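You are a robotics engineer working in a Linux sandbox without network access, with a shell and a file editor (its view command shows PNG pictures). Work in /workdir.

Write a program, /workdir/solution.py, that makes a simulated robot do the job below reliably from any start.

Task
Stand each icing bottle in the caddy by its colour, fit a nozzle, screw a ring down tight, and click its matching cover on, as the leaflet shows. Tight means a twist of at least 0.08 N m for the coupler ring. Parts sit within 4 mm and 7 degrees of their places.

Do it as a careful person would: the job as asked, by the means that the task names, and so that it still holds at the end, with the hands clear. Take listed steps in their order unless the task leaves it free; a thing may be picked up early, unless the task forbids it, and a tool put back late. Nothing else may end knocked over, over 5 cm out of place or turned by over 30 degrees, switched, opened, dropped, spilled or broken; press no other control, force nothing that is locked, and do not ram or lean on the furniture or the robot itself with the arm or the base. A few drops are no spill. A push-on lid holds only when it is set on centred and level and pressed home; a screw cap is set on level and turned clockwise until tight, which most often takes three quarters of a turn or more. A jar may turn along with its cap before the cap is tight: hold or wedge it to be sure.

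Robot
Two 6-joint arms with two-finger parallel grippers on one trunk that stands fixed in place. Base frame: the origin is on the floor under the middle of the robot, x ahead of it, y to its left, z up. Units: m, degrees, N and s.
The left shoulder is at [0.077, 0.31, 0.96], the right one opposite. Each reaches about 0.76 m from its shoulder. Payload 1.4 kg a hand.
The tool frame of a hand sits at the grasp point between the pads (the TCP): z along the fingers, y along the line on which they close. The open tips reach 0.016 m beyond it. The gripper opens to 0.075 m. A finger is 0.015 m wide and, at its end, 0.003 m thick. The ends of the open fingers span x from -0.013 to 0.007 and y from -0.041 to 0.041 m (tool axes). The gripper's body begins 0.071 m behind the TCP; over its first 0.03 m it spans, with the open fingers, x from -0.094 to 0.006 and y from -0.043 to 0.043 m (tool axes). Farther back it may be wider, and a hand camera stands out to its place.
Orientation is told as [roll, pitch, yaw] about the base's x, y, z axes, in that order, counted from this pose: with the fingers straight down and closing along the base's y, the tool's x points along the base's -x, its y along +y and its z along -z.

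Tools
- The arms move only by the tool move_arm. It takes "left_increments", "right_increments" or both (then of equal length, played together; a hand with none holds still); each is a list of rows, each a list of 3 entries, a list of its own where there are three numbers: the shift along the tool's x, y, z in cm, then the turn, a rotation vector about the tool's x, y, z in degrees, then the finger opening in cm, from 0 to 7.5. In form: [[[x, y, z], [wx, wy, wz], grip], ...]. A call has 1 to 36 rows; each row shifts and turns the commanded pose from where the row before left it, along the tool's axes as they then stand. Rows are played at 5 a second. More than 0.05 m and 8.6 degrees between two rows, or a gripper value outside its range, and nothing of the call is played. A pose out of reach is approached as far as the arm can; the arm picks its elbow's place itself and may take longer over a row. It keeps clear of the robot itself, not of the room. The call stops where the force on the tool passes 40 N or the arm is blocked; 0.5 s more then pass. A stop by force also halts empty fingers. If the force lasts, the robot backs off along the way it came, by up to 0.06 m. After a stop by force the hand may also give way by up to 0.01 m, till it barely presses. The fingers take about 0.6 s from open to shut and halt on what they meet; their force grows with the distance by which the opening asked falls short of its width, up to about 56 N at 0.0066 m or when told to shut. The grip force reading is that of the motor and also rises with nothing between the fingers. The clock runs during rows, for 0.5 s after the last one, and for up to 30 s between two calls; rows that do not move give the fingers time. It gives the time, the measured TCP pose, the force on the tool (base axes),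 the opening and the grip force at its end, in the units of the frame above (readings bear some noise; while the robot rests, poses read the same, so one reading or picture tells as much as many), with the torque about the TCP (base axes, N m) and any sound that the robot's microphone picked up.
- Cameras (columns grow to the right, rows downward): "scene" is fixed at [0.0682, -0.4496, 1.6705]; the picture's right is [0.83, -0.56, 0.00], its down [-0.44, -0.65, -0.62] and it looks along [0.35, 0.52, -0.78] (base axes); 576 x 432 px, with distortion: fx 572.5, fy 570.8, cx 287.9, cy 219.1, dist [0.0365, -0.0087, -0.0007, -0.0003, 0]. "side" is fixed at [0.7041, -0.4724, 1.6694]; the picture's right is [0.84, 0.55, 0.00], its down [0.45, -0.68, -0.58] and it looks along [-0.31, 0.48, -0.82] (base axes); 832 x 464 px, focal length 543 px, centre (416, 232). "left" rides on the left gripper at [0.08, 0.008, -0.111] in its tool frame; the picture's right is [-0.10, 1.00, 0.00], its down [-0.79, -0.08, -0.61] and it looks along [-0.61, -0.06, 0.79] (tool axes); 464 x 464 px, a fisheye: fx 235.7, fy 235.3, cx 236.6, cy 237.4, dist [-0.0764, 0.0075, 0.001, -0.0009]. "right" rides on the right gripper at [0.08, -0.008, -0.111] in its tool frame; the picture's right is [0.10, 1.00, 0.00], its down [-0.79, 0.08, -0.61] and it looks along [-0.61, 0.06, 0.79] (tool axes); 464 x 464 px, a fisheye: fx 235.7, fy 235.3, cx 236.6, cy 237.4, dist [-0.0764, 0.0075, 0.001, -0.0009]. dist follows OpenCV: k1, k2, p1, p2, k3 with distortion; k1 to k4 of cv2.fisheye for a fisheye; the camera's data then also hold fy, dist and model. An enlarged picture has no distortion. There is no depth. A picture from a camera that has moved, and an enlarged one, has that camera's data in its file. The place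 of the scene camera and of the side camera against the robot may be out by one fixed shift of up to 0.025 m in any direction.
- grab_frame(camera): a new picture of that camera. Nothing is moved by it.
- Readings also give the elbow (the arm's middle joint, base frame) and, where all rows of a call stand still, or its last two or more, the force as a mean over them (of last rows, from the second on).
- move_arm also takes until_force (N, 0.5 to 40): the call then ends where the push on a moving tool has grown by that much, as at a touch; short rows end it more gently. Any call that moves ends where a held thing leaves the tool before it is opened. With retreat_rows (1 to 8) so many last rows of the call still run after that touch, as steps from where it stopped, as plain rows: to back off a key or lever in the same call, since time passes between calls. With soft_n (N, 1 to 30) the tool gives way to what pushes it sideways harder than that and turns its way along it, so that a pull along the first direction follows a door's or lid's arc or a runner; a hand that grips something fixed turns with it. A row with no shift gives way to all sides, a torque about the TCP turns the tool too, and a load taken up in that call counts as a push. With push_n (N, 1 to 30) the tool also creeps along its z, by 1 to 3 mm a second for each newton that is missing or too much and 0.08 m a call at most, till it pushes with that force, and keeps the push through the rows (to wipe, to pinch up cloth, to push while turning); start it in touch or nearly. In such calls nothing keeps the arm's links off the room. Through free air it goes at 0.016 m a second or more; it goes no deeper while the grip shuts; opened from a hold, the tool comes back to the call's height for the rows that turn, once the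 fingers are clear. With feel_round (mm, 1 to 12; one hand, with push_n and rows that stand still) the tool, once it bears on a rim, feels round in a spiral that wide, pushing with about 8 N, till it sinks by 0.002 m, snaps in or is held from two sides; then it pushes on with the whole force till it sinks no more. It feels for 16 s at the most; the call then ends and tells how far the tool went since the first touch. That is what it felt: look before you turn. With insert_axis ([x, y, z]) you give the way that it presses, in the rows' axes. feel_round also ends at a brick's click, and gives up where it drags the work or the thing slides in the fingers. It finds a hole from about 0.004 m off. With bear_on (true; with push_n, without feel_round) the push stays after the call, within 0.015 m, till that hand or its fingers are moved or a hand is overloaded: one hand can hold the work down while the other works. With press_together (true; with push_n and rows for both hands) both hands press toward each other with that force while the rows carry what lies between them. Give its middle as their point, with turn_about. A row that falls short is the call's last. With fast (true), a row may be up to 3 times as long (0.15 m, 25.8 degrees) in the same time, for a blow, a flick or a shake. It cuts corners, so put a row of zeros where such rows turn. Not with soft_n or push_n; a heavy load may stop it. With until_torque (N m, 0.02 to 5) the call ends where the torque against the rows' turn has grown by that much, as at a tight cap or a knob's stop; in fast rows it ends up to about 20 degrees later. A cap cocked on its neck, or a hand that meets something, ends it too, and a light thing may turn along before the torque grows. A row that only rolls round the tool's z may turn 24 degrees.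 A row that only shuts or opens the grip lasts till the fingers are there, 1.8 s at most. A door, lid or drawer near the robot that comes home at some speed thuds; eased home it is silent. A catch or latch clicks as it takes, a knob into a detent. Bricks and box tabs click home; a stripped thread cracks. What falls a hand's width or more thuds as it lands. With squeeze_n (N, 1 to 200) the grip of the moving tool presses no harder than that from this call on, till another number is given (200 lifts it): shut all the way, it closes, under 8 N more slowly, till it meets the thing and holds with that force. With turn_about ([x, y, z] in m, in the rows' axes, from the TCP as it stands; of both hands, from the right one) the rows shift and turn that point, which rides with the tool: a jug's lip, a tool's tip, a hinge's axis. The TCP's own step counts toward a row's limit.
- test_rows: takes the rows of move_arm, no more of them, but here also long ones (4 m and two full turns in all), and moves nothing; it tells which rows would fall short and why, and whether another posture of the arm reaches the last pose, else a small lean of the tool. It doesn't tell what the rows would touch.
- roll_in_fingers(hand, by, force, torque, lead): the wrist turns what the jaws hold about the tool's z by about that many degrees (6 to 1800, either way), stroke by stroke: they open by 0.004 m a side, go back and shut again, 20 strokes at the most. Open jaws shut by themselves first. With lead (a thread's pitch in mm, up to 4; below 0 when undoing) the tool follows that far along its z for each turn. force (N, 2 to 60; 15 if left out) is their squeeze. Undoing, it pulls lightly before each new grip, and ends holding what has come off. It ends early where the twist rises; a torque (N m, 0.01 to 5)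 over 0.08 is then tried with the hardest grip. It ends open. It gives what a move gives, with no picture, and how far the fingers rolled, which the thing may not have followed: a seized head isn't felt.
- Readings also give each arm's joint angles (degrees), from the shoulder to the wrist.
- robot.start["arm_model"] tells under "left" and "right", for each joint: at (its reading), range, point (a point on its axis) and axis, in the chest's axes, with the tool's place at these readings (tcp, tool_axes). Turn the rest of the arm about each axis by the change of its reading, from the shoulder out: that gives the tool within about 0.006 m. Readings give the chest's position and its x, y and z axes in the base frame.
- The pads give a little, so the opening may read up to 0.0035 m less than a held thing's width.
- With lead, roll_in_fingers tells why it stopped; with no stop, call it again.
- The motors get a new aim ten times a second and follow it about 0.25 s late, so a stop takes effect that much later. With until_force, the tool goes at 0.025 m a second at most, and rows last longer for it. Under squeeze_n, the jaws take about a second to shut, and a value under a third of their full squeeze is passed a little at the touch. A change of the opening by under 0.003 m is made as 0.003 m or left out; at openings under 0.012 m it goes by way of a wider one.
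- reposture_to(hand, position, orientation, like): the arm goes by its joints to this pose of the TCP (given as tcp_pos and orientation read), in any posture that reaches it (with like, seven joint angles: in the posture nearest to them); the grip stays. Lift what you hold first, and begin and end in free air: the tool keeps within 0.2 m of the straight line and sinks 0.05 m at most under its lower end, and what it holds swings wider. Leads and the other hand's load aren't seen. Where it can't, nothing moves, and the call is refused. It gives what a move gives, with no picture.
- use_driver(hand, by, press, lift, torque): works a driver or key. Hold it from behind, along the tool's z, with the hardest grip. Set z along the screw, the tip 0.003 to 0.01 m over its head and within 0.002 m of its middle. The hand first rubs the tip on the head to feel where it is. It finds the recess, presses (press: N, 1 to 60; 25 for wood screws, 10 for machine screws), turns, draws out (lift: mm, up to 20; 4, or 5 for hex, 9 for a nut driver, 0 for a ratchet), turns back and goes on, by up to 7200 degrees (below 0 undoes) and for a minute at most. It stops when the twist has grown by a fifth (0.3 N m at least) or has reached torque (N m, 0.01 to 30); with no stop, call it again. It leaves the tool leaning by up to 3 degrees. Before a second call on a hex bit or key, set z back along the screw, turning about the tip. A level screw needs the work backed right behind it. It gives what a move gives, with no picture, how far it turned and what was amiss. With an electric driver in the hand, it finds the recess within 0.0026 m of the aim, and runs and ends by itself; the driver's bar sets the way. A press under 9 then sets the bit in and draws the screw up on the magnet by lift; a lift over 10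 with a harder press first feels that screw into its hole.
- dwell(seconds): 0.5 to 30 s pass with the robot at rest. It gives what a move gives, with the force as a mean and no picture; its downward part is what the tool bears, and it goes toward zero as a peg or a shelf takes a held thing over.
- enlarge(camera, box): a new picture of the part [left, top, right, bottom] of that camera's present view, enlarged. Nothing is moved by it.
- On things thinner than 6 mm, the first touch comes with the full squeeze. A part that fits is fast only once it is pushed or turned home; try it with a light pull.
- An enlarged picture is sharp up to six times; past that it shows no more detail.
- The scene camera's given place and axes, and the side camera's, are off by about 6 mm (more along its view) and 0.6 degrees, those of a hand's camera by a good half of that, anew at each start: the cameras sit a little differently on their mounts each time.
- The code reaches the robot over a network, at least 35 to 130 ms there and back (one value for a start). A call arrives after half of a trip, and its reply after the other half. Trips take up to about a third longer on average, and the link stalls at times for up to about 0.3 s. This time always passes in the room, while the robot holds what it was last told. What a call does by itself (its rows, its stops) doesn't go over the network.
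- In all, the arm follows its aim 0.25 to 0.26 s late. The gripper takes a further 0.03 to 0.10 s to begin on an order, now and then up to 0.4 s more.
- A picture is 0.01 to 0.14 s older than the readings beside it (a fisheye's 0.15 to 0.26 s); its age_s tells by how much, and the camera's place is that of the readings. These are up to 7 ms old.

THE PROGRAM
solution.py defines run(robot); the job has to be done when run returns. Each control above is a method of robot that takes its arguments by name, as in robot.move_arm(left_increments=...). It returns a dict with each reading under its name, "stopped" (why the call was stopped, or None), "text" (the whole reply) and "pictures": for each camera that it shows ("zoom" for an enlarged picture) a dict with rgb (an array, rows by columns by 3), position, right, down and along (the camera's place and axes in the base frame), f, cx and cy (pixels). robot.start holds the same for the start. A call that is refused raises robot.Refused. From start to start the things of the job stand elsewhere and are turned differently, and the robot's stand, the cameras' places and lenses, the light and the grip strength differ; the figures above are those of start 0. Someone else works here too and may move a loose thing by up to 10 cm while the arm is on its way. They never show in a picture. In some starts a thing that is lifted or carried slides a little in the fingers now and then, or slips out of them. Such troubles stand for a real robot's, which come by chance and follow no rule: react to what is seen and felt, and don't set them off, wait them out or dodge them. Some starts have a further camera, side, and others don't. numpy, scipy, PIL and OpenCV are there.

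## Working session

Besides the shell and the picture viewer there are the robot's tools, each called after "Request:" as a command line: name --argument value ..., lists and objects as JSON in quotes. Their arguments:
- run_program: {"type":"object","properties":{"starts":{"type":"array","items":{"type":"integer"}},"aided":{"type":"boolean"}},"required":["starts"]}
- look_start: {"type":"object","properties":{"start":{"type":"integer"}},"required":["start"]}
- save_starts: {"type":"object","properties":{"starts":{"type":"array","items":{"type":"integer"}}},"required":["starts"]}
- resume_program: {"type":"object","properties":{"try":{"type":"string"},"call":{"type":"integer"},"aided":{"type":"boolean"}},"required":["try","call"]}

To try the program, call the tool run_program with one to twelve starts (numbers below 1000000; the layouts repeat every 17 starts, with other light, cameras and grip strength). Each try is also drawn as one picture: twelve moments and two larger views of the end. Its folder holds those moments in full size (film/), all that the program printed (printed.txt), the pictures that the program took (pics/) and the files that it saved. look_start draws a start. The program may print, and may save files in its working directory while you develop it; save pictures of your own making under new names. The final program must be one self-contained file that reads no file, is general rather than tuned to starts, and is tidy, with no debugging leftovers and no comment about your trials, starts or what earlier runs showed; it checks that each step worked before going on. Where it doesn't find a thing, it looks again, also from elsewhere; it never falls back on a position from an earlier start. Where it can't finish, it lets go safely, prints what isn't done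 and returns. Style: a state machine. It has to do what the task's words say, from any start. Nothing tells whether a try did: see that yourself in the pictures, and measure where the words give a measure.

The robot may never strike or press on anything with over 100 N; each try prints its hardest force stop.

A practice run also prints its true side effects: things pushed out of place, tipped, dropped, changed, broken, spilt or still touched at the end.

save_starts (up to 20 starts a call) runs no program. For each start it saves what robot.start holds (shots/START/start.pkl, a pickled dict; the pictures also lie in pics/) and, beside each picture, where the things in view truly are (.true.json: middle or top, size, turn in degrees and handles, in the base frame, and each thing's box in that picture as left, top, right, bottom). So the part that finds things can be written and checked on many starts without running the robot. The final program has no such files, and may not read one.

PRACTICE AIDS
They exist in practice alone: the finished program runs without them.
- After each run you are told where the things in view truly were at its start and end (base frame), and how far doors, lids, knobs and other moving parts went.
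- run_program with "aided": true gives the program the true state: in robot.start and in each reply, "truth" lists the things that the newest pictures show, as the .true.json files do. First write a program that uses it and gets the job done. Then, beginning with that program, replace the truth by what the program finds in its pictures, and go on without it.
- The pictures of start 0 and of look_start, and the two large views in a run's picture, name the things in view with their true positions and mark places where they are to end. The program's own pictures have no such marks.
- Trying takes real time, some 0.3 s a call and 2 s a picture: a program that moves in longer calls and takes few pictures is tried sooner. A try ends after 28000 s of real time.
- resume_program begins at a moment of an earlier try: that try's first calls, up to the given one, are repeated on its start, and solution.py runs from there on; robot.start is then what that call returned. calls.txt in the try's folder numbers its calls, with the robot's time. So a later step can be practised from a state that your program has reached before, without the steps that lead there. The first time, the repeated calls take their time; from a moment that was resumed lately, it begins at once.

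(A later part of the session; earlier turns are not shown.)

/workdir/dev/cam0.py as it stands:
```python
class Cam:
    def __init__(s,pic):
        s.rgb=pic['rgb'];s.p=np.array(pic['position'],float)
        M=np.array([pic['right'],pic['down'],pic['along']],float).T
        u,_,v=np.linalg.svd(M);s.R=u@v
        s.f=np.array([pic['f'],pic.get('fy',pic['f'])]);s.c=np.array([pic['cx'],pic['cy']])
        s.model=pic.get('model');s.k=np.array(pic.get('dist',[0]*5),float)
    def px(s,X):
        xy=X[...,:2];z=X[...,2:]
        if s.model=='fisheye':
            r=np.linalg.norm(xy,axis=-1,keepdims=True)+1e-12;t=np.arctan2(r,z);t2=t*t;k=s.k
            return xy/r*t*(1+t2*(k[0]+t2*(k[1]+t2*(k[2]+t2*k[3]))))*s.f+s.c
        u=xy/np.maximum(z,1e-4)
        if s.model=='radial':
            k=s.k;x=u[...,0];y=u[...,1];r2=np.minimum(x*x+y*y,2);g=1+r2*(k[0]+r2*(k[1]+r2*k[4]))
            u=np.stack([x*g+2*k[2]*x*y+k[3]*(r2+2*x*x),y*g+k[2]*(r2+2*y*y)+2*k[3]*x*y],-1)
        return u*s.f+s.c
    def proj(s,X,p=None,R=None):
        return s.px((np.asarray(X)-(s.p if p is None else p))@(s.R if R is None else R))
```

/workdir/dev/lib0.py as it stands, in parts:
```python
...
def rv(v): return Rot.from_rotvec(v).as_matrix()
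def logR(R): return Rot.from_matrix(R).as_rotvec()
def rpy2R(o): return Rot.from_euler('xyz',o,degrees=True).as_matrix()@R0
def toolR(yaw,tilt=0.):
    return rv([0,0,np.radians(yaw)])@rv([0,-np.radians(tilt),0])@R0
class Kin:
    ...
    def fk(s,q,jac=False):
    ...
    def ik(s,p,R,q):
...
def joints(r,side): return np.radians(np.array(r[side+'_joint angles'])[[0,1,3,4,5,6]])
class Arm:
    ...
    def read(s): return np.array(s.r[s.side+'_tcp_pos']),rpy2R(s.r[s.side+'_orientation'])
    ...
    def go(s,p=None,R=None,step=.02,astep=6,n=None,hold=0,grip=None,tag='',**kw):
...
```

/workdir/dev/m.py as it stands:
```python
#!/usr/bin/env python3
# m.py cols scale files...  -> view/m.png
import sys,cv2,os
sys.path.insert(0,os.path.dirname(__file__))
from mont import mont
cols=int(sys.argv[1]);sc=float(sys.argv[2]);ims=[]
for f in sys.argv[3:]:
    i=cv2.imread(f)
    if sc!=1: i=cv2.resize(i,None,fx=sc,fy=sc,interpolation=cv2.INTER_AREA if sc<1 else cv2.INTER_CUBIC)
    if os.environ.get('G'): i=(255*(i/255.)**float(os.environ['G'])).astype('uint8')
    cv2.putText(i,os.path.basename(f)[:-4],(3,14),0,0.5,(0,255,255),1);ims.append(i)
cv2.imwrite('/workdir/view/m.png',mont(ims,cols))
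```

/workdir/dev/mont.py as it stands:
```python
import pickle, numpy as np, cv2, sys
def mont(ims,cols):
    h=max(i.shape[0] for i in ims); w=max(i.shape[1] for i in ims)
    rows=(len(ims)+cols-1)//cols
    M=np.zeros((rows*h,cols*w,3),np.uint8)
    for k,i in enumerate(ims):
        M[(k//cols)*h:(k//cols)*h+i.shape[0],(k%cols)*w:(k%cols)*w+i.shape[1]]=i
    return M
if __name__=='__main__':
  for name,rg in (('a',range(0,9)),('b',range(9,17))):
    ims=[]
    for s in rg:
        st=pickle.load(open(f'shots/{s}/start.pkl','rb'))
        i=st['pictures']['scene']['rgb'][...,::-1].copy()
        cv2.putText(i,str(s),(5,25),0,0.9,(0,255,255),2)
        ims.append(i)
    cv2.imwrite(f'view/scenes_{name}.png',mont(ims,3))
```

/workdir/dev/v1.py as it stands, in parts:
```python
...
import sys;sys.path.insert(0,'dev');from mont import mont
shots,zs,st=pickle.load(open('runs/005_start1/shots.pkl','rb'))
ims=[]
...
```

View /workdir/view/m.png

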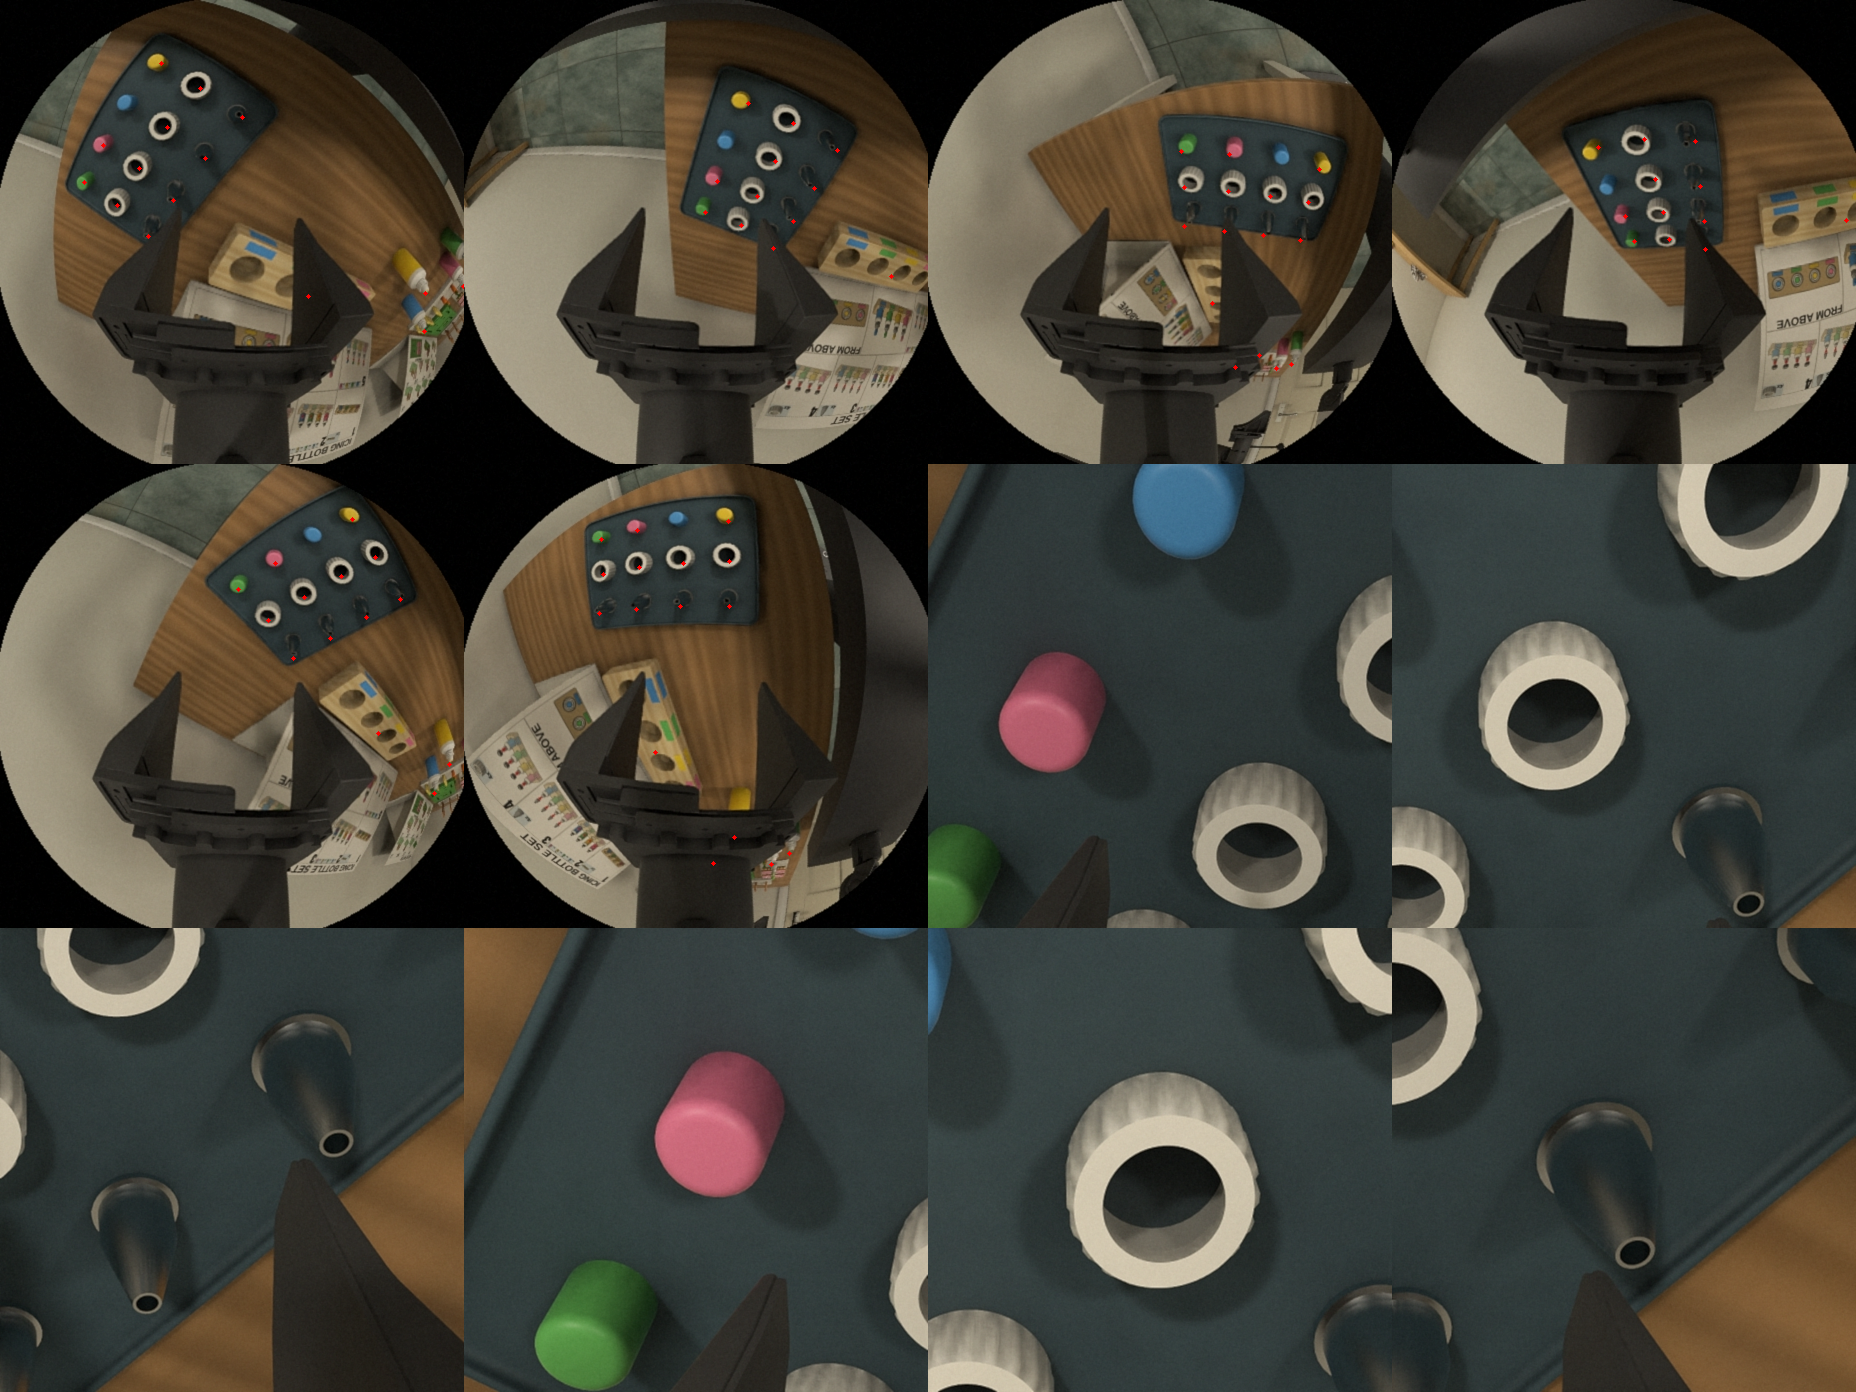

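```bash
cd /workdir; cat > dev/edge0.py <<'E'
from scipy.ndimage import map_coordinates
from scipy.optimize import least_squares
def frame_of(a):
    a=np.asarray(a,float);a=a/np.linalg.norm(a);x=np.cross([0,1.,0],a);x/=np.linalg.norm(x)
    return np.c_[x,np.cross(a,x),a]
class Lathe:
    def __init__(s,outer,circles,limbs,bore=None):
        s.outer=np.array(outer,float)/1e3;s.circles=np.array(circles,float).reshape(-1,2)/1e3;s.limbs=np.array(limbs,float).reshape(-1,4)/1e3
        s.bore=None if bore is None else np.array(bore,float)/1e3
    def hides(s,X,eye,margin=-.0002):
        d=eye-X;d/=np.linalg.norm(d,axis=1,keepdims=True)
        t=np.r_[np.arange(.001,.012,.001),np.arange(.012,.11,.002)]
        Y=X[:,None]+d[:,None]*t[:,None];r=np.hypot(Y[...,0],Y[...,1]);z=Y[...,2]
        ins=(r<np.interp(z,s.outer[:,1],s.outer[:,0],0,0)+margin)&(z<s.outer[-1,1]+margin)&(z>s.outer[0,1]-margin)
        if s.bore is not None: ins&=r>np.interp(z,s.bore[:,1],s.bore[:,0],0,0)-margin
        return ins.any(1)
    def edges(s,eye,gap=.001):
        X=[];T=[];I=[]
        for i,(r,z) in enumerate(s.circles):
            a=np.linspace(0,2*np.pi,max(20,int(2*np.pi*r/gap)),endpoint=False)
            X.append(np.c_[r*np.cos(a),r*np.sin(a),0*a+z]);T.append(np.c_[-np.sin(a),np.cos(a),0*a]);I+=[i]*len(a)
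        rho=np.hypot(*eye[:2]);pc=np.arctan2(eye[1],eye[0])
        for i,(r0,z0,r1,z1) in enumerate(s.limbs):
            c=(r0+(r0-r1)/(z1-z0)*(z0-eye[2]))/rho
            if abs(c)>.98: continue
            u=np.linspace(0,1,max(3,int(np.hypot(z1-z0,r1-r0)/gap)))
            for a in (pc+np.arccos(c),pc-np.arccos(c)):
                A=np.array([r0*np.cos(a),r0*np.sin(a),z0]);B=np.array([r1*np.cos(a),r1*np.sin(a),z1])
                X.append(A+u[:,None]*(B-A));T.append(np.tile((B-A)/np.linalg.norm(B-A),(len(u),1)));I+=[100+i]*len(u)
        X=np.vstack(X);T=np.vstack(T);I=np.array(I);ok=~s.hides(X,eye)
        return X[ok],T[ok],I[ok]
def prep(cam,sig=.8):
    cam.g=cv2.GaussianBlur(np.sqrt(cam.rgb.astype(np.float32)/255),(0,0),sig)
def search(cam,X,T,reach,p=None,R=None):
    u=cam.proj(X,p,R);t=cam.proj(X+1e-4*T,p,R)-u;t/=np.linalg.norm(t,axis=1,keepdims=True)+1e-12;n=np.c_[-t[:,1],t[:,0]]
    d=np.arange(-reach-1,reach+1.01,.5);pr=0
    for o in (-1,0,1):
        P=(u[:,None]+n[:,None]*d[:,None]+o*t[:,None]).astype(np.float32)
        pr=pr+cv2.remap(cam.g,P[...,0],P[...,1],cv2.INTER_CUBIC)/3
    g=np.linalg.norm(pr[:,2:]-pr[:,:-2],axis=2);d=d[1:-1]
    pk=(g[:,1:-1]>=g[:,2:])&(g[:,1:-1]>g[:,:-2])
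    sc=np.where(pk,g[:,1:-1],0)*np.exp(-.5*(d[1:-1]/reach)**2)
    k=sc.argmax(1)+1;i=np.arange(len(k));a,b,c=g[i,k-1],g[i,k],g[i,k+1]
    off=d[k]+.5*np.clip(.5*(a-c)/np.minimum(a-2*b+c,-1e-9),-.5,.5)
    h,w=cam.g.shape[:2]
    ok=(sc.max(1)>.012)&(u[:,0]>3)&(u[:,0]<w-4)&(u[:,1]>3)&(u[:,1]<h-4)
    return u+n*off[:,None],n,ok,b
E
cat > dev/fit1.py <<'E'
for f in ('lib0','cam0','edge0'): exec(open(f'dev/{f}.py').read())
import sys;sys.path.insert(0,'dev');from mont import mont
shots,zs,st=pickle.load(open('runs/005_start1/shots.pkl','rb'))
T=st['truth']
rings=np.array([t['centre'][:2] for t in T if 'ring' in t['name']]);noz=np.array([t['centre'][:2] for t in T if 'piping' in t['name']])
ux=rings[-1]-rings[0]+noz[-1]-noz[0];ux/=np.linalg.norm(ux);uy=np.array([-ux[1],ux[0]]);c0=(rings.mean(0)+noz.mean(0)-.05*uy)/2
def at(i,j): return np.r_[c0+ux*.051*(i-1.5)+uy*.05*j,.744]
RING=Lathe([(14.3,0),(14.3,15),(13.7,16)],[(9.2,16),(14.3,0)],[(14.3,1,14.3,14)],bore=[(12,0),(12,14),(9.2,14.1),(9.2,16)])
COVER=Lathe([(8.5,0),(8.3,18.5),(7,20)],[(8.5,0)],[(8.5,1,8.3,17)])
NOZ=Lathe([(10,0),(10,.8),(8.6,.9),(8.6,6),(3,32)],[(10,.4),(3,32),(2.1,32)],[(8.6,6,3,32)])
objs=[(RING,at(i,0)) for i in range(4)]+[(COVER,at(i,-1)) for i in range(4)]+[(NOZ,at(i,1)) for i in range(4)]
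def pts(p,gap,kinds):
    X=[];Tn=[]
    for sh,o in objs:
        if sh not in kinds: continue
        x,t,i=sh.edges(p-o,gap);X.append(x+o);Tn.append(t)
    return np.vstack(X),np.vstack(Tn)
def coarse(c,X,Tn,p,R,rng):
    gx=cv2.Sobel(c.g,-1,1,0)/8;gy=cv2.Sobel(c.g,-1,0,1)/8
    u=c.proj(X,p,R);t=c.proj(X+1e-4*Tn,p,R)-u;t/=np.linalg.norm(t,axis=1,keepdims=True)
    S=0
    for a,b in zip(u,t):
        if not(0<a[0]<463 and 0<a[1]<463):continue
        g=np.linalg.norm(cv2.getRectSubPix(gx,(2*rng+1,)*2,tuple(a))*-b[1]+cv2.getRectSubPix(gy,(2*rng+1,)*2,tuple(a))*b[0],axis=2);S=S+g/(g+.04)
    k=np.unravel_index(S.argmax(),S.shape);return np.array([k[1]-rng,k[0]-rng])
def fit(cams,kinds,gap,sched,rng):
    p,R=cams[0].p.copy(),cams[0].R.copy()
    for c in cams: prep(c)
    X,Tn=pts(p,gap,kinds);sh=coarse(cams[0],X,Tn,p,R,rng)
    u=cams[0].proj(X,p,R)
    w=least_squares(lambda w:(cams[0].proj(X,p,R@rv(np.r_[w,0]))-u-sh).ravel(),[0,0]).x;R=R@rv(np.r_[w,0])
    for reach in sched:
        X,Tn=pts(p,gap,kinds);M=[search(c,X,Tn,reach,p,R) for c in cams]
        def res(x): return np.concatenate([((c.proj(X[ok],p+x[:3],rv(x[3:])@R)-v[ok])*n[ok]).sum(1) for c,(v,n,ok,b) in zip(cams,M)])
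        s=least_squares(res,np.zeros(6),loss='cauchy',f_scale=reach/5,x_scale=[1,1,1,5,5,5]);p=p+s.x[:3];R=rv(s.x[3:])@R
    return p,R,np.median(np.abs(s.fun))
if __name__=='__main__':
    cams=[Cam(z) for z in zs];p,R,e=fit(cams,[RING,COVER,NOZ],.001,[20,14,10,6,6,4,4],60);print(p-cams[0].p,np.degrees(logR(R@cams[0].R.T)),e)
    ims=[]
    for c in cams:
        im=c.rgb[...,::-1].copy();X,Tn=pts(p,.001,[RING,COVER,NOZ])
        for u in c.proj(X,p,R): cv2.circle(im,tuple(int(round(x)) for x in u),1,(0,0,255),-1)
        ims.append(im)
    cv2.imwrite('view/m.png',mont(ims[1:3]+ims[3:5],2))
    for sh,nm in ((RING,'ring'),(COVER,'cover'),(NOZ,'noz')):
        D={}
        for s2,o in objs:
            if s2 is not sh: continue
            x,t,i=sh.edges(p-o)
            for c in cams:
                v,n,ok,b=search(c,x+o,t,5,p,R);u=c.proj(x+o,p,R);rad=x*[1,1,0];rad/=np.linalg.norm(rad,axis=1,keepdims=True)
                g=((c.proj(x+o+1e-3*rad,p,R)-u)*n).sum(1);dr=((v-u)*n).sum(1)/g
                for k in set(i): D.setdefault(k,[]).extend(dr[ok&(i==k)])
        print(nm,{int(k):(round(np.median(v),2),len(v)) for k,v in D.items()})
    pickle.dump((p,R),open('dev/zpose.pkl','wb'))
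E
python3 dev/fit1.py
```

```text
[-0.0043  0.0013 -0.0034] [ 0.2469 -1.6829 -0.5995] 0.7749740855924451
ring {0: (np.float64(-0.08), 328), 1: (np.float64(0.13), 309), 100: (np.float64(0.32), 174)}
cover {0: (np.float64(-0.1), 129), 100: (np.float64(0.12), 144)}
noz {0: (np.float64(-0.05), 249), 1: (np.float64(-0.51), 80), 2: (np.float64(0.1), 80), 100: (np.float64(0.3), 205)}
```

View /workdir/view/m.png

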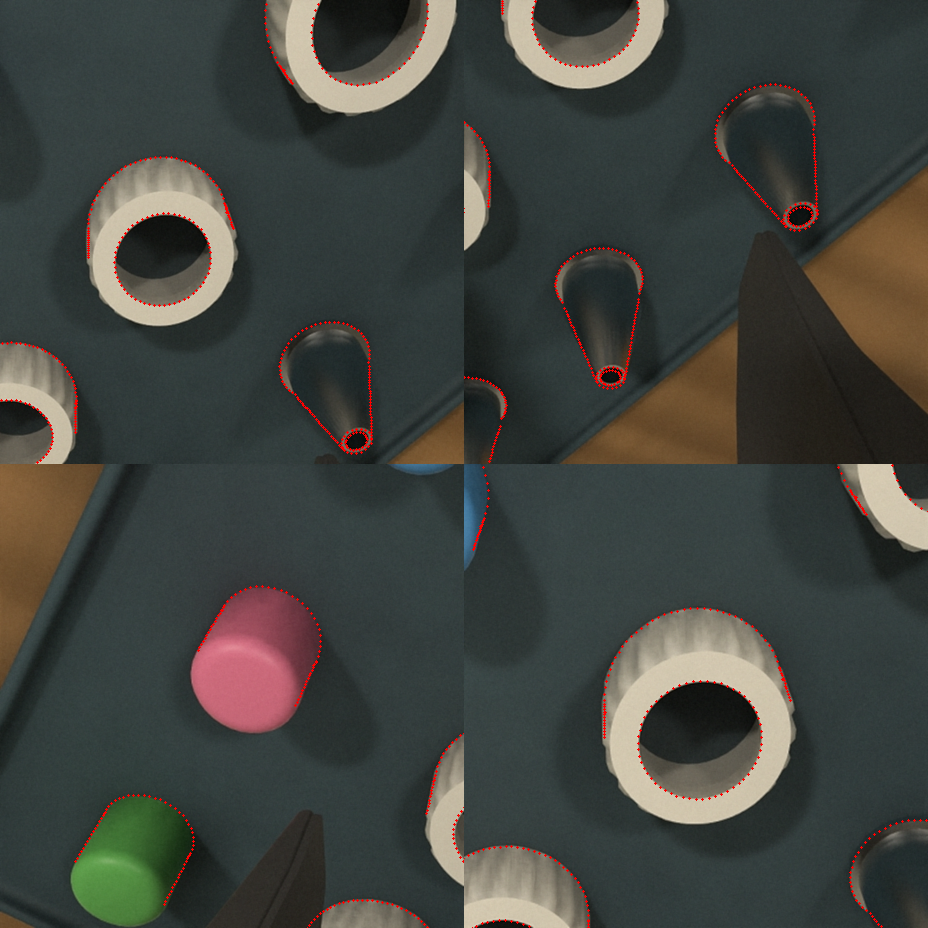

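```bash
cd /workdir; sed -i "s/s.c=np.array(\[pic\['cx'\],pic\['cy'\]\])/s.c=np.array([pic['cx'],pic['cy']])-.5/" dev/cam0.py
sed -i "s/^RING=.*/RING=Lathe([(14.5,0),(14.5,14.5),(13.8,14.6),(13.8,16)],[(9.1,16),(14.45,0),(13.8,16)],[(14.55,1,14.55,14)],bore=[(12,0),(12,14),(9.1,14.1),(9.1,16)])/; s/^COVER=.*/COVER=Lathe([(8.5,0),(8.4,18),(7,20)],[(8.45,0),(7.9,19.3)],[(8.5,1,8.4,17)])/" dev/fit1.py
cat > dev/fit2.py <<'E'
__name__='x';exec(open('dev/fit1.py').read())
out=[]
for k,(r,pic) in enumerate(shots):
    c=Cam(pic);p,R,e=fit([c],[RING,COVER],.002,[4,3,3,2,2,2,1.5,1.5],20)
    pt=np.array(r['right_tcp_pos']);Rt=rpy2R(r['right_orientation'])
    D=R@c.R.T; tp=p+D@(pt-c.p)
    out.append((joints(r,'right'),c.p,c.R,p,R,e))
    print(k,np.degrees(joints(r,'right')).round().astype(int),'tcp',(1e3*(tp-pt)).round(1),'rot',np.degrees(logR(D)).round(1),'tool',np.degrees(Rt.T@logR(D)).round(1),round(e,2))
pickle.dump(out,open('dev/poses1.pkl','wb'))
E
python3 dev/fit2.py | sed 's/  */ /g'
```

```text
0 [35 39 81 69 85 12] tcp [-1.9 2.7 -3.8] rot [ 0.6 -1.9 -0.6] tool [ 0. -2. 0.6] 0.25
1 [ 28 11 112 60 107 30] tcp [-3.4 4.5 -1.2] rot [ 1. -1.9 -0.4] tool [-1. -1.6 1. ] 0.24
2 [ 17 4 122 35 90 -50] tcp [0.4 1.5 3.2] rot [ 0.3 -2.3 -0.4] tool [ 2. -1.1 0.2] 0.2
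3 [ 40 11 116 60 107 74] tcp [-3.4 7. -2.1] rot [ 1.3 -1.7 -0.8] tool [-1.7 -0.5 1.4] 0.26
4 [ 20 20 98 53 97 -10] tcp [-2.2 2.3 0.6] rot [ 0.4 -2.2 -0.4] tool [ 0.8 -2. 0.6] 0.19
5 [ 54 25 95 63 102 -16] tcp [-3. 5.9 -3.9] rot [ 0.8 -1.2 -0.7] tool [ 0.8 -1. 1. ] 0.24
6 [ 6 -7 127 54 67 -74] tcp [2.3 0.6 2.4] rot [-0.3 -2.6 -0.7] tool [ 2.7 -0.1 -0.4] 0.2
7 [ 1 1 124 51 67 -61] tcp [ 1.9 -0.1 2.1] rot [-0.5 -2.5 -0.3] tool [ 2.3 -0.7 -0.7] 0.2
8 [ 46 21 99 66 95 -49] tcp [-0.7 6.3 -4. ] rot [ 0.9 -1.8 -0.6] tool [ 1.8 -0.7 0.9] 0.31
9 [ 39 6 123 39 83 -22] tcp [-1.7 3.4 -0.4] rot [ 0.4 -1.8 -0.3] tool [ 1.4 -1.2 -0.1] 0.2
10 [ 20 9 123 50 92 15] tcp [-1.8 3.2 -0.4] rot [ 0.4 -2.3 -0.5] tool [-0.2 -2.3 0.6] 0.2
11 [19 48 69 70 79 -9] tcp [-0.7 0. -3. ] rot [ 0.5 -2.4 -0.5] tool [ 0.6 -2.4 0.1] 0.21
12 [ 41 4 132 33 101 -37] tcp [-1.6 3.7 0.5] rot [ 0.8 -1.8 -0.4] tool [ 1.6 -1. 0.7] 0.19
13 [ 24 6 134 12 81 -5] tcp [-2.1 0.3 3. ] rot [ 0.6 -1.9 -0.1] tool [ 0.4 -1.9 -0.4] 0.18
14 [ 29 51 63 79 98 -55] tcp [ 0.2 0.7 -3.1] rot [ 1.3 -3. -1. ] tool [ 2.5 -1.7 1.4] 0.28
15 [36 32 96 51 90 13] tcp [-2.1 1.6 -2.4] rot [ 0.5 -1.5 -0.6] tool [ 0.1 -1.5 0.6] 0.22
16 [ 24 -12 137 36 97 9] tcp [-2.5 2.9 2.3] rot [ 0.8 -1.9 -0.2] tool [-0.2 -2. 0.4] 0.2
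17 [ 32 23 108 57 80 -28] tcp [ 0.5 1.7 -3.5] rot [ 0.5 -2.4 -0.8] tool [ 1.8 -1.8 0.5] 0.21
18 [ 26 18 117 51 83 -18] tcp [-1. 2.4 -2.6] rot [ 0.4 -2.2 -0.5] tool [ 1.2 -2. 0.2] 0.22
19 [ 6 11 111 60 70 -47] tcp [ 1.8 0.3 -1. ] rot [-0.3 -2.5 -0.6] tool [ 2.2 -1.3 -0.2] 0.18
20 [25 43 80 68 73 10] tcp [-1.8 1.4 -3.7] rot [ 0.6 -2.3 -0.4] tool [-0.1 -2.4 -0.2] 0.23
21 [ 30 24 101 68 81 -54] tcp [ 1.5 2.2 -4.3] rot [ 0.8 -2.5 -0.9] tool [ 2.4 -1.3 0.6] 0.22
22 [ 5 37 85 64 72 -91] tcp [ 2.7 -0.3 -1. ] rot [ 0.1 -2.8 -0.7] tool [ 2.8 0.2 -0.2] 0.26
23 [ 30 17 112 60 78 -55] tcp [ 1.5 3.2 -3. ] rot [ 0.9 -2.5 -0.4] tool [ 2.4 -1.3 -0.1] 0.17
24 [ 33 17 106 53 92 3] tcp [-2.5 2.7 -1. ] rot [ 0.6 -1.8 -0.5] tool [ 0.4 -1.8 0.5] 0.24
25 [ 16 18 107 48 77 -76] tcp [1.9 1. 1.6] rot [ 0.3 -2.5 -0.7] tool [ 2.6 -0.2 0.1] 0.21
26 [ -6 17 110 57 72 29] tcp [-1.9 1.3 1.8] rot [-0.6 -2.3 -0.3] tool [-0.8 -2.2 -0.5] 0.2
27 [33 25 92 70 98 36] tcp [-3.2 6.3 -2.5] rot [ 0.9 -1.8 -0.6] tool [-1. -1.6 0.8] 0.28
28 [ 19 30 86 65 98 -58] tcp [-0.4 2. 0.4] rot [ 0.5 -2.7 -0.7] tool [ 2.4 -1. 1.1] 0.21
29 [ 23 4 123 46 91 -10] tcp [-1.1 1.6 0.4] rot [ 0.4 -2.1 -0.4] tool [ 0.9 -2. 0.4] 0.19
30 [ 26 13 115 49 73 -22] tcp [-0.3 1.2 -1.6] rot [ 0.2 -2.2 -0.7] tool [ 1.5 -1.7 0. ] 0.19
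31 [ 36 10 118 48 95 -12] tcp [-2.5 3.3 -1. ] rot [ 0.8 -1.8 -0.4] tool [ 0.8 -1.7 0.5] 0.2
32 [ 32 24 102 66 104 12] tcp [-2.6 4. -3.6] rot [ 1. -2.3 -0.6] tool [-0.2 -2.2 1.2] 0.25
33 [ 27 23 104 61 78 -19] tcp [-0.9 1.8 -3.5] rot [ 0.6 -2.4 -0.4] tool [ 1.2 -2.2 -0. ] 0.2
34 [ 34 31 90 64 84 -64] tcp [ 1.5 1.9 -2. ] rot [ 1.3 -2.2 -0.9] tool [ 2.4 -1.1 0.6] 0.3
35 [ 14 2 119 41 82 29] tcp [-3.8 3.6 2.8] rot [ 0.2 -2. 0.1] tool [-0.8 -1.8 -0.5] 0.21
36 [ 10 -5 124 58 62 -55] tcp [1.9 0.8 0.9] rot [-0.3 -2.3 -0.6] tool [ 2.3 -0.7 -0.5] 0.18
37 [ 26 35 83 62 91 -34] tcp [-0.6 1.6 -2. ] rot [ 0.7 -2.2 -0.6] tool [ 1.5 -1.7 0.6] 0.23
38 [ 19 14 112 54 86 36] tcp [-3.1 3.9 0.3] rot [ 0.2 -1.9 -0.2] tool [-0.8 -1.8 0.1] 0.25
39 [ 23 6 129 38 75 -15] tcp [-0.3 0.5 -0.1] rot [ 0.2 -2.1 -0.6] tool [ 1.2 -1.8 0. ] 0.19
```

```bash
cd /workdir; cat > dev/fit3.py <<'E'
for f in ('lib0','cam0','edge0'): exec(open(f'dev/{f}.py').read())
shots,zs,st=pickle.load(open('runs/005_start1/shots.pkl','rb'))
D=pickle.load(open('dev/poses1.pkl','rb'));K=Kin('right')
# mount as given
mp=[];mR=[];Q=[]
for (r,pic),d in zip(shots,D):
    pt=np.array(r['right_tcp_pos']);Rt=rpy2R(r['right_orientation'])
    mp.append(Rt.T@(d[1]-pt));mR.append(Rt.T@d[2])
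mp=np.mean(mp,0);mR=Rot.from_matrix(mR).mean().as_matrix();print(mp,mR)
for d in D:
    Rt=d[2]@mR.T;Q.append(K.ik(d[1]-Rt@mp,Rt,d[0])[0])
Q=np.array(Q);print('q dev',np.degrees(Q-np.array([d[0] for d in D])).std(0),np.degrees(Q-np.array([d[0] for d in D])).mean(0))
def grav(q):
    R=np.eye(3);t=np.zeros(3);ax=[];pt=[];com=[]
    C=np.array([[.06,0,0],[.08,0,.13],[.2,0,.32],[.36,0,.3],[.33,0,.24],[.325,0,.17]])+[0,-.3,.96];M=[.1,1.47,.98,.47,.4,.6]
    for i in range(6):
        ax.append(R@K.A[i]);pt.append(R@K.P[i]+t);r=rv(K.A[i]*(q[i]-K.q0[i]));t=t+R@(K.P[i]-r@K.P[i]);R=R@r;com.append(R@C[i]+t)
    return np.array([sum(ax[i]@np.cross(com[j]-pt[i],[0,0,-9.81*M[j]]) for j in range(i,6)) for i in range(6)])
G=np.array([grav(q) for q in Q]);print(G.mean(0),G.std(0))
S=np.sign(np.diff(np.vstack([Q[:1],Q]),axis=0))
def model(x,k):
    q=Q[k]+np.radians(x[:6]+x[12:18]*G[k]+x[18:24]*S[k]+x[24:30]*(Q[k]-Q.mean(0))+x[36:42]*np.tanh(G[k]/.1))
    p,R=K.fk(q);p,R=p+R@(mp+x[6:9]*1e-3),R@rv(np.radians(x[9:12]))@mR
    Rb=rv(np.radians(x[33:36]));return Rb@(p-[.33,-.17,.75])+[.33,-.17,.75]+x[30:33]*1e-3,Rb@R
def res(x):
    o=[]
    for k,d in enumerate(D):
        p,R=model(x,k);w=logR(d[4]@R.T);c=np.array([.33,-.17,.75])
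        o.append(np.r_[1e3*(d[3]-p+np.cross(w,c-p)),np.degrees(w)*3])
    return np.array(o)
for name,idx in (('off',range(6)),('off+mount',range(12)),('+grav',range(18)),('+grav+back',range(24)),('+grav+scale',[*range(18),*range(24,30)]),('+grav+base',[*range(18),*range(30,36)]),('+grav+gplay',[*range(18),*range(36,42)]),('all',range(42))):
    idx=list(idx)
    def f(y):
        x=np.zeros(42);x[idx]=y;return np.r_[res(x).ravel(),y*.1]
    s=least_squares(f,np.zeros(len(idx)),loss='soft_l1');x=np.zeros(42);x[idx]=s.x;r=res(x)
    print(name,'rms mm',r[:,:3].std(0).round(2),'deg',(r[:,3:].std(0)/3).round(2));print(x.reshape(-1,6)[np.abs(x.reshape(-1,6)).sum(1)>0].round(2))
E
python3 dev/fit3.py
```

```text
[ 0.0805 -0.0078 -0.1109] [[ 0.0973 -0.7871 -0.6091]
 [ 0.9953  0.077   0.0595]
 [ 0.     -0.612   0.7909]]
q dev [0.0355 0.0338 0.054  0.0483 0.0288 0.0343] [ 0.0159 -0.0035  0.0111  0.0032  0.0107  0.0094]
[0.     7.2166 4.8264 0.1947 0.0359 0.    ] [0.     1.8297 0.2233 0.2187 0.1017 0.    ]
off rms mm [2.58 1.67 2.48] deg [0.3  0.32 0.24]
[[ 0.28 -1.61  2.19 -2.79  0.21  0.73]]
off+mount rms mm [1.16 0.99 1.84] deg [0.33 0.28 0.23]
[[ 0.27 -0.67  2.19 -3.61 -0.44  1.08]
 [ 2.21  0.53 -5.94  0.81  0.15 -0.37]]
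+grav rms mm [0.96 0.81 0.84] deg [0.34 0.32 0.23]
[[ 0.32 -2.77  3.37 -2.68 -0.39  0.91]
 [ 2.2   0.35 -0.32  0.71  0.08 -0.15]
 [ 0.    0.2  -0.36  1.44  2.07  0.  ]]
+grav+back rms mm [0.89 0.76 0.81] deg [0.34 0.3  0.2 ]
[[ 0.34 -2.84  3.39 -2.78 -0.35  0.92]
 [ 2.29  0.34 -0.64  0.69  0.12 -0.13]
 [ 0.    0.21 -0.35  1.4   1.35  0.  ]
 [-0.02 -0.08 -0.05 -0.03 -0.1  -0.08]]
+grav+scale rms mm [0.81 0.76 0.77] deg [0.34 0.33 0.25]
[[ 0.34 -3.4   5.58 -3.28 -0.39  0.9 ]
 [ 2.08  0.34 -1.52  0.71  0.13 -0.12]
 [-0.    0.3  -0.77  2.86  1.67 -0.  ]
 [ 0.25 -0.67  0.14  1.53  0.1  -0.06]]
+grav+base rms mm [0.5  0.55 0.42] deg [0.21 0.15 0.16]
[[-0.03  0.57  0.22 -2.78 -0.85 -0.05]
 [ 2.   -0.34  0.87  0.3   0.18  0.43]
 [-0.    0.05  0.01  0.83  1.88 -0.  ]
 [-4.02 -1.67  7.23 -0.52 -1.18 -0.14]]
+grav+gplay rms mm [0.89 0.82 0.82] deg [0.34 0.31 0.23]
[[ 0.32 -1.37  1.67 -2.7  -0.39  0.92]
 [ 2.26  0.35 -0.35  0.71  0.08 -0.15]
 [ 0.    0.2  -0.35  1.19  1.35  0.  ]
 [ 0.   -1.38  1.67  0.11  0.12  0.  ]]
all rms mm [0.32 0.46 0.43] deg [0.18 0.1  0.09]
[[-0.07  0.16  0.14 -2.69 -0.85  0.03]
 [ 2.07 -0.31 -0.01  0.33  0.21  0.42]
 [ 0.    0.08 -0.06  0.37  1.1  -0.  ]
 [-0.06 -0.01 -0.   -0.03 -0.08 -0.08]
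 [-0.18 -0.57 -0.21 -0.18 -0.26 -0.05]
 [-5.47 -2.28  5.24 -0.61 -1.03 -0.03]
 [ 0.    0.16  0.14  0.16 -0.09  0.  ]]
```

```bash
cd /workdir; cat >> dev/lib0.py <<'E'
import builtins
_out=open('log.txt','a') if __name__!='__main__' and __name__!='x' else None
def print(*a,**k):
    builtins.print(*a,**k,file=_out,flush=True)
E
cat > dev/e3.py <<'E'
def zoom(robot,name,cam,X,half):
    u=cam.proj(X);return robot.enlarge(camera=name,box=[int(u[0]-half),int(u[1]-half),int(u[0]+half),int(u[1]+half)])['pictures']['zoom']
def run(robot):
    log=[];L=Arm(robot,'left',log);R=Arm(robot,'right',log)
    R.go([.25,-.45,1.0],toolR(0),step=.04)
    side=Cam(robot.start['pictures']['side']);sc=Cam(robot.start['pictures']['scene']);print(side.p,sc.p)
    out={}
    p=np.array([.36,.15,.97]);v=p-side.p;v/=np.linalg.norm(v)
    z=np.array([0,0,-1.]);z-=v*(z@v);z/=np.linalg.norm(z)
    for nm,Rt in (('y',np.c_[np.cross(-v,z),-v,z]),('x',np.c_[v,np.cross(z,v),z])):
        print(nm,Rt,L.kin.ik(p,Rt,joints(L.r,'left')))
        L.go(p,Rt,hold=2,grip=5)
        pm,Rm=L.read()
        out[nm]=(L.r,zoom(robot,'side',side,pm+Rm@[-.01,0,-.04],50),zoom(robot,'side',side,pm+Rm@[-.02,0,-.1],120))
    p=np.array([.33,.12,.97])
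    shots=[];zs=[]
    for p,Rt in (([.40,.10,.86],toolR(-20)),([.44,.15,.85],toolR(-60)),([.42,.03,.88],toolR(10,15)),([.33,.24,.87],toolR(0,25))):
        L.go(p,Rt,hold=2,grip=7.5)
        pic=robot.grab_frame(camera='left')['pictures']['left'];c=Cam(pic)
        if p[1]<.2: z=[zoom(robot,'left',c,np.array([.421,.087+dy,.768]),55) for dy in (-.08,0,.08)]
        else: z=[zoom(robot,'left',c,np.array([.312,.24,h]),r) for h,r in ((.79,70),(.82,40))]
        shots.append((L.r,pic,z))
    pickle.dump((out,shots,robot.start),open('shots.pkl','wb'))
E
cat dev/lib0.py dev/cam0.py dev/e3.py > solution.py
```

```text
(no output)
```

Request:
run_program --starts '[1]' --aided true

```text
start 1: the program crashed; ended at 4 s after 4 calls; force stops 0; side effects: none; picture: runs/006_start1/film.png
truly, at the start (base frame, m): bottle caddy middle [0.421, 0.087, 0.754], turned -91.0 degrees; pink icing bottle middle [0.246, 0.415, 0.787], turned 135.0 degrees; piping nozzle middle [0.27, -0.102, 0.76], turned -102.0 degrees; yellow icing bottle middle [0.312, 0.24, 0.787], turned 68.0 degrees; piping nozzle middle [0.32, -0.113, 0.76], turned -102.0 degrees; green icing bottle middle [0.209, 0.348, 0.787], turned 68.0 degrees; piping nozzle middle [0.37, -0.123, 0.76], turned -102.0 degrees; blue icing bottle middle [0.379, 0.396, 0.787], turned -51.0 degrees; piping nozzle middle [0.42, -0.134, 0.76], turned -102.0 degrees; coupler ring middle [0.26, -0.151, 0.752], turned -102.0 degrees; pink nozzle cover middle [0.349, -0.221, 0.754], turned -102.0 degrees; coupler ring middle [0.309, -0.161, 0.752], turned -102.0 degrees; yellow nozzle cover middle [0.249, -0.199, 0.754], turned -102.0 degrees; coupler ring middle [0.359, -0.172, 0.752], turned -102.0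 degrees; green nozzle cover middle [0.398, -0.232, 0.754], turned -102.0 degrees; coupler ring middle [0.409, -0.183, 0.752], turned -102.0 degrees
truly, at the end (base frame, m): bottle caddy middle [0.421, 0.087, 0.754], turned -91.0 degrees; pink icing bottle middle [0.246, 0.415, 0.787], turned 135.0 degrees; piping nozzle middle [0.27, -0.102, 0.76], turned -102.0 degrees; yellow icing bottle middle [0.312, 0.24, 0.787], turned 68.0 degrees; piping nozzle middle [0.32, -0.113, 0.76], turned -102.0 degrees; green icing bottle middle [0.209, 0.348, 0.787], turned 68.0 degrees; piping nozzle middle [0.37, -0.123, 0.76], turned -102.0 degrees; blue icing bottle middle [0.379, 0.396, 0.787], turned -51.0 degrees; piping nozzle middle [0.42, -0.134, 0.76], turned -102.0 degrees; coupler ring middle [0.26, -0.151, 0.752], turned -102.0 degrees; pink nozzle cover middle [0.349, -0.221, 0.754], turned -102.0 degrees; coupler ring middle [0.309, -0.161, 0.752], turned -102.0 degrees; yellow nozzle cover middle [0.249, -0.199, 0.754], turned -102.0 degrees; coupler ring middle [0.359, -0.172, 0.752], turned -102.0 degrees; green nozzle cover middle [0.398, -0.232, 0.754], turned -102.0 degrees; coupler ring middle [0.409, -0.183, 0.752], turned -102.0 degrees
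Traceback (most recent call last):
  File "solution.py", line 108, in run
    out[nm]=(L.r,zoom(robot,'side',side,pm+Rm@[-.01,0,-.04],50),zoom(robot,'side',side,pm+Rm@[-.02,0,-.1],120))
                                                                ~~~~^^^^^^^^^^^^^^^^^^^^^^^^^^^^^^^^^^^^^^^^^^
  File "solution.py", line 96, in zoom
    u=cam.proj(X);return robot.enlarge(camera=name,box=[int(u[0]-half),int(u[1]-half),int(u[0]+half),int(u[1]+half)])['pictures']['zoom']
                         ~~~~~~~~~~~~~^^^^^^^^^^^^^^^^^^^^^^^^^^^^^^^^^^^^^^^^^^^^^^^^^^^^^^^^^^^^^^^^^^^^^^^^^^^^^^^
Refused: -46 is not a number from 0 to 464
```

```bash
cd /workdir; d=$(ls -d runs/* | tail -1); cut -c1-160 $d/log.txt; cd $d/pics; G=0.6 /workdir/dev/m.py 2 0.8 $(ls *zoom.png | head -4)
```

```text
r  t 2.2 p [ 0.2504 -0.4516  0.9991] err mm [ 0.4 -1.6 -0.9] deg [-0.5  0.  -0.4] dq [-0.04 -0.05  0.22 -0.56  0.5   0.36] F [-3.4, 2.1, -1.4] T [-0.08, -0.03, 
[0.0897 0.7113 1.4755] [0.5008 0.1081 1.7195]
y [[-0.901  -0.3369 -0.2734]
 [-0.4339  0.6996  0.5677]
 [-0.      0.6301 -0.7765]] (array([0.5294, 0.9982, 0.5828, 2.153 , 1.9304, 1.089 ]), np.float64(6.137695907071361e-10))
l  t 3.4 p [0.3339 0.1033 0.9634] err mm [-26.1 -46.7  -6.6] deg [-27.1  -6.3 -17.4] dq [  3.97 -26.49  37.11 -35.66 -13.31 -20.2 ] F [-6.4, 3.5, -2.7] T [-0.1,
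    >> ['left hand out of reach, approached as far as the arm can: row 3 (row 3: joint 4 at its end (1 is at the shoulder); short by 0.005 m and 3.0 degrees)']
```

View /workdir/view/m.png

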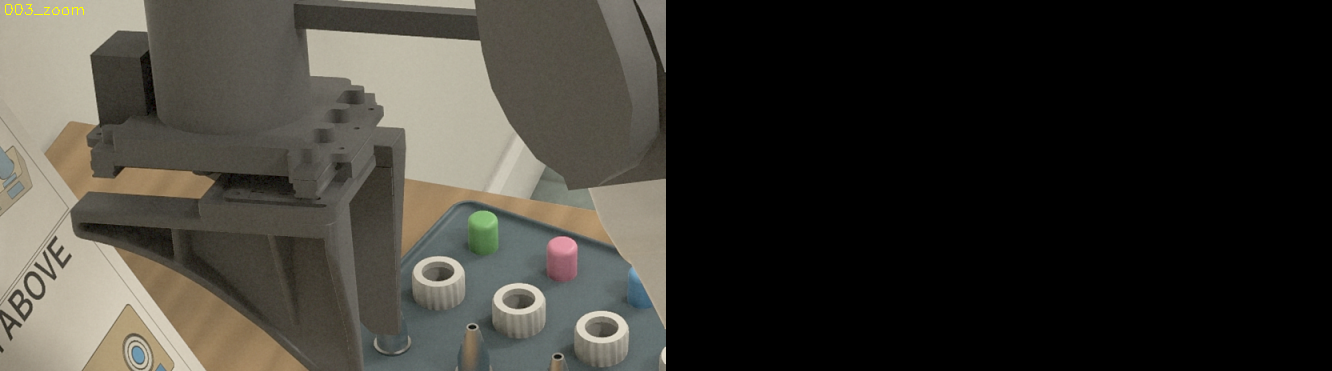

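```bash
cd /workdir; cat > dev/e3.py <<'E'
def zoom(robot,name,cam,X,half):
    u=cam.proj(X);h,w=cam.rgb.shape[:2];u=np.clip(u,half,[w-half,h-half])
    return robot.enlarge(camera=name,box=[int(u[0]-half),int(u[1]-half),int(u[0]+half),int(u[1]+half)])['pictures']['zoom']
def run(robot):
    log=[];L=Arm(robot,'left',log);R=Arm(robot,'right',log)
    R.go([.25,-.45,1.0],toolR(0),step=.04)
    side=Cam(robot.start['pictures']['side']);sc=Cam(robot.start['pictures']['scene']);print(side.p,sc.p)
    out={}
    for nm,p,Rt in (('a',[.36,.05,.90],toolR(25,10)),('b',[.36,.05,.90],toolR(-65,25)),('c',[.40,.05,.90],toolR(0,70))):
        L.go(p,Rt,hold=2,grip=5)
        pm,Rm=L.read()
        out[nm]=(L.r,zoom(robot,'side',side,pm+Rm@[0,0,-.05],65),zoom(robot,'scene',sc,pm+Rm@[0,0,-.05],90))
    L.go([.36,.05,.92],toolR(0,0))
    shots=[];zs=[]
    for p,Rt in (([.40,.10,.86],toolR(-20)),([.44,.15,.85],toolR(-60)),([.42,.03,.88],toolR(10,15)),([.36,.24,.89],toolR(0,15)),([.33,.24,.87],toolR(0,25))):
        L.go(p,Rt,hold=2,grip=7.5)
        pic=robot.grab_frame(camera='left')['pictures']['left'];c=Cam(pic)
        if p[1]<.2: z=[zoom(robot,'left',c,np.array([.421,.087+dy,.768]),55) for dy in (-.08,0,.08)]
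        else: z=[zoom(robot,'left',c,np.array([.312,.24,h]),r) for h,r in ((.79,80),(.82,40))]
        shots.append((L.r,pic,z))
    pickle.dump((out,shots,robot.start),open('shots.pkl','wb'))
E
cat dev/lib0.py dev/cam0.py dev/e3.py > solution.py
```

```text
(no output)
```

Request:
run_program --starts '[1]' --aided true

```text
start 1: the program ran to its end; ended at 31 s after 34 calls; force stops 0; side effects: none; picture: runs/007_start1/film.png
truly, at the start (base frame, m): bottle caddy middle [0.421, 0.087, 0.754], turned -91.0 degrees; pink icing bottle middle [0.246, 0.415, 0.787], turned 135.0 degrees; piping nozzle middle [0.27, -0.102, 0.76], turned -102.0 degrees; yellow icing bottle middle [0.312, 0.24, 0.787], turned 68.0 degrees; piping nozzle middle [0.32, -0.113, 0.76], turned -102.0 degrees; green icing bottle middle [0.209, 0.348, 0.787], turned 68.0 degrees; piping nozzle middle [0.37, -0.123, 0.76], turned -102.0 degrees; blue icing bottle middle [0.379, 0.396, 0.787], turned -51.0 degrees; piping nozzle middle [0.42, -0.134, 0.76], turned -102.0 degrees; coupler ring middle [0.26, -0.151, 0.752], turned -102.0 degrees; pink nozzle cover middle [0.349, -0.221, 0.754], turned -102.0 degrees; coupler ring middle [0.309, -0.161, 0.752], turned -102.0 degrees; yellow nozzle cover middle [0.249, -0.199, 0.754], turned -102.0 degrees; coupler ring middle [0.359, -0.172, 0.752], turned -102.0 degrees; green nozzle cover middle [0.398, -0.232, 0.754], turned -102.0 degrees; coupler ring middle [0.409, -0.183, 0.752], turned -102.0 degrees
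truly, at the end (base frame, m): bottle caddy middle [0.421, 0.087, 0.754], turned -91.0 degrees; pink icing bottle middle [0.246, 0.415, 0.787], turned 135.0 degrees; piping nozzle middle [0.27, -0.102, 0.76], turned -102.0 degrees; yellow icing bottle middle [0.312, 0.24, 0.787], turned 68.0 degrees; piping nozzle middle [0.32, -0.113, 0.76], turned -102.0 degrees; green icing bottle middle [0.209, 0.348, 0.787], turned 68.0 degrees; piping nozzle middle [0.37, -0.123, 0.76], turned -102.0 degrees; blue icing bottle middle [0.379, 0.396, 0.787], turned -51.0 degrees; piping nozzle middle [0.42, -0.134, 0.76], turned -102.0 degrees; coupler ring middle [0.26, -0.151, 0.752], turned -102.0 degrees; pink nozzle cover middle [0.349, -0.221, 0.754], turned -102.0 degrees; coupler ring middle [0.309, -0.161, 0.752], turned -102.0 degrees; yellow nozzle cover middle [0.249, -0.199, 0.754], turned -102.0 degrees; coupler ring middle [0.359, -0.172, 0.752], turned -102.0 degrees; green nozzle cover middle [0.398, -0.232, 0.754], turned -102.0 degrees; coupler ring middle [0.409, -0.183, 0.752], turned -102.0 degrees
```

```bash
cd /workdir; d=$(ls -d runs/* | tail -1); grep '>>' $d/log.txt; cd $d/pics; ls; G=0.6 /workdir/dev/m.py 2 0.8 $(ls *zoom.png | head -6)
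```

```text
000_left.json
000_left.png
000_right.json
000_right.png
000_scene.json
000_scene.png
000_side.json
000_side.png
003_zoom.json
003_zoom.png
004_zoom.json
004_zoom.png
007_zoom.json
007_zoom.png
008_zoom.json
008_zoom.png
010_zoom.json
010_zoom.png
011_zoom.json
011_zoom.png
015_left.json
015_left.png
016_zoom.json
016_zoom.png
017_zoom.json
017_zoom.png
018_zoom.json
018_zoom.png
020_left.json
020_left.png
022_zoom.json
022_zoom.png
023_zoom.json
023_zoom.png
024_zoom.json
024_zoom.png
026_left.json
026_left.png
027_zoom.json
027_zoom.png
028_zoom.json
028_zoom.png
029_zoom.json
029_zoom.png
032_left.json
032_left.png
033_zoom.json
033_zoom.png
034_zoom.json
034_zoom.png
036_left.json
036_left.png
037_zoom.json
037_zoom.png
038_zoom.json
038_zoom.png
```

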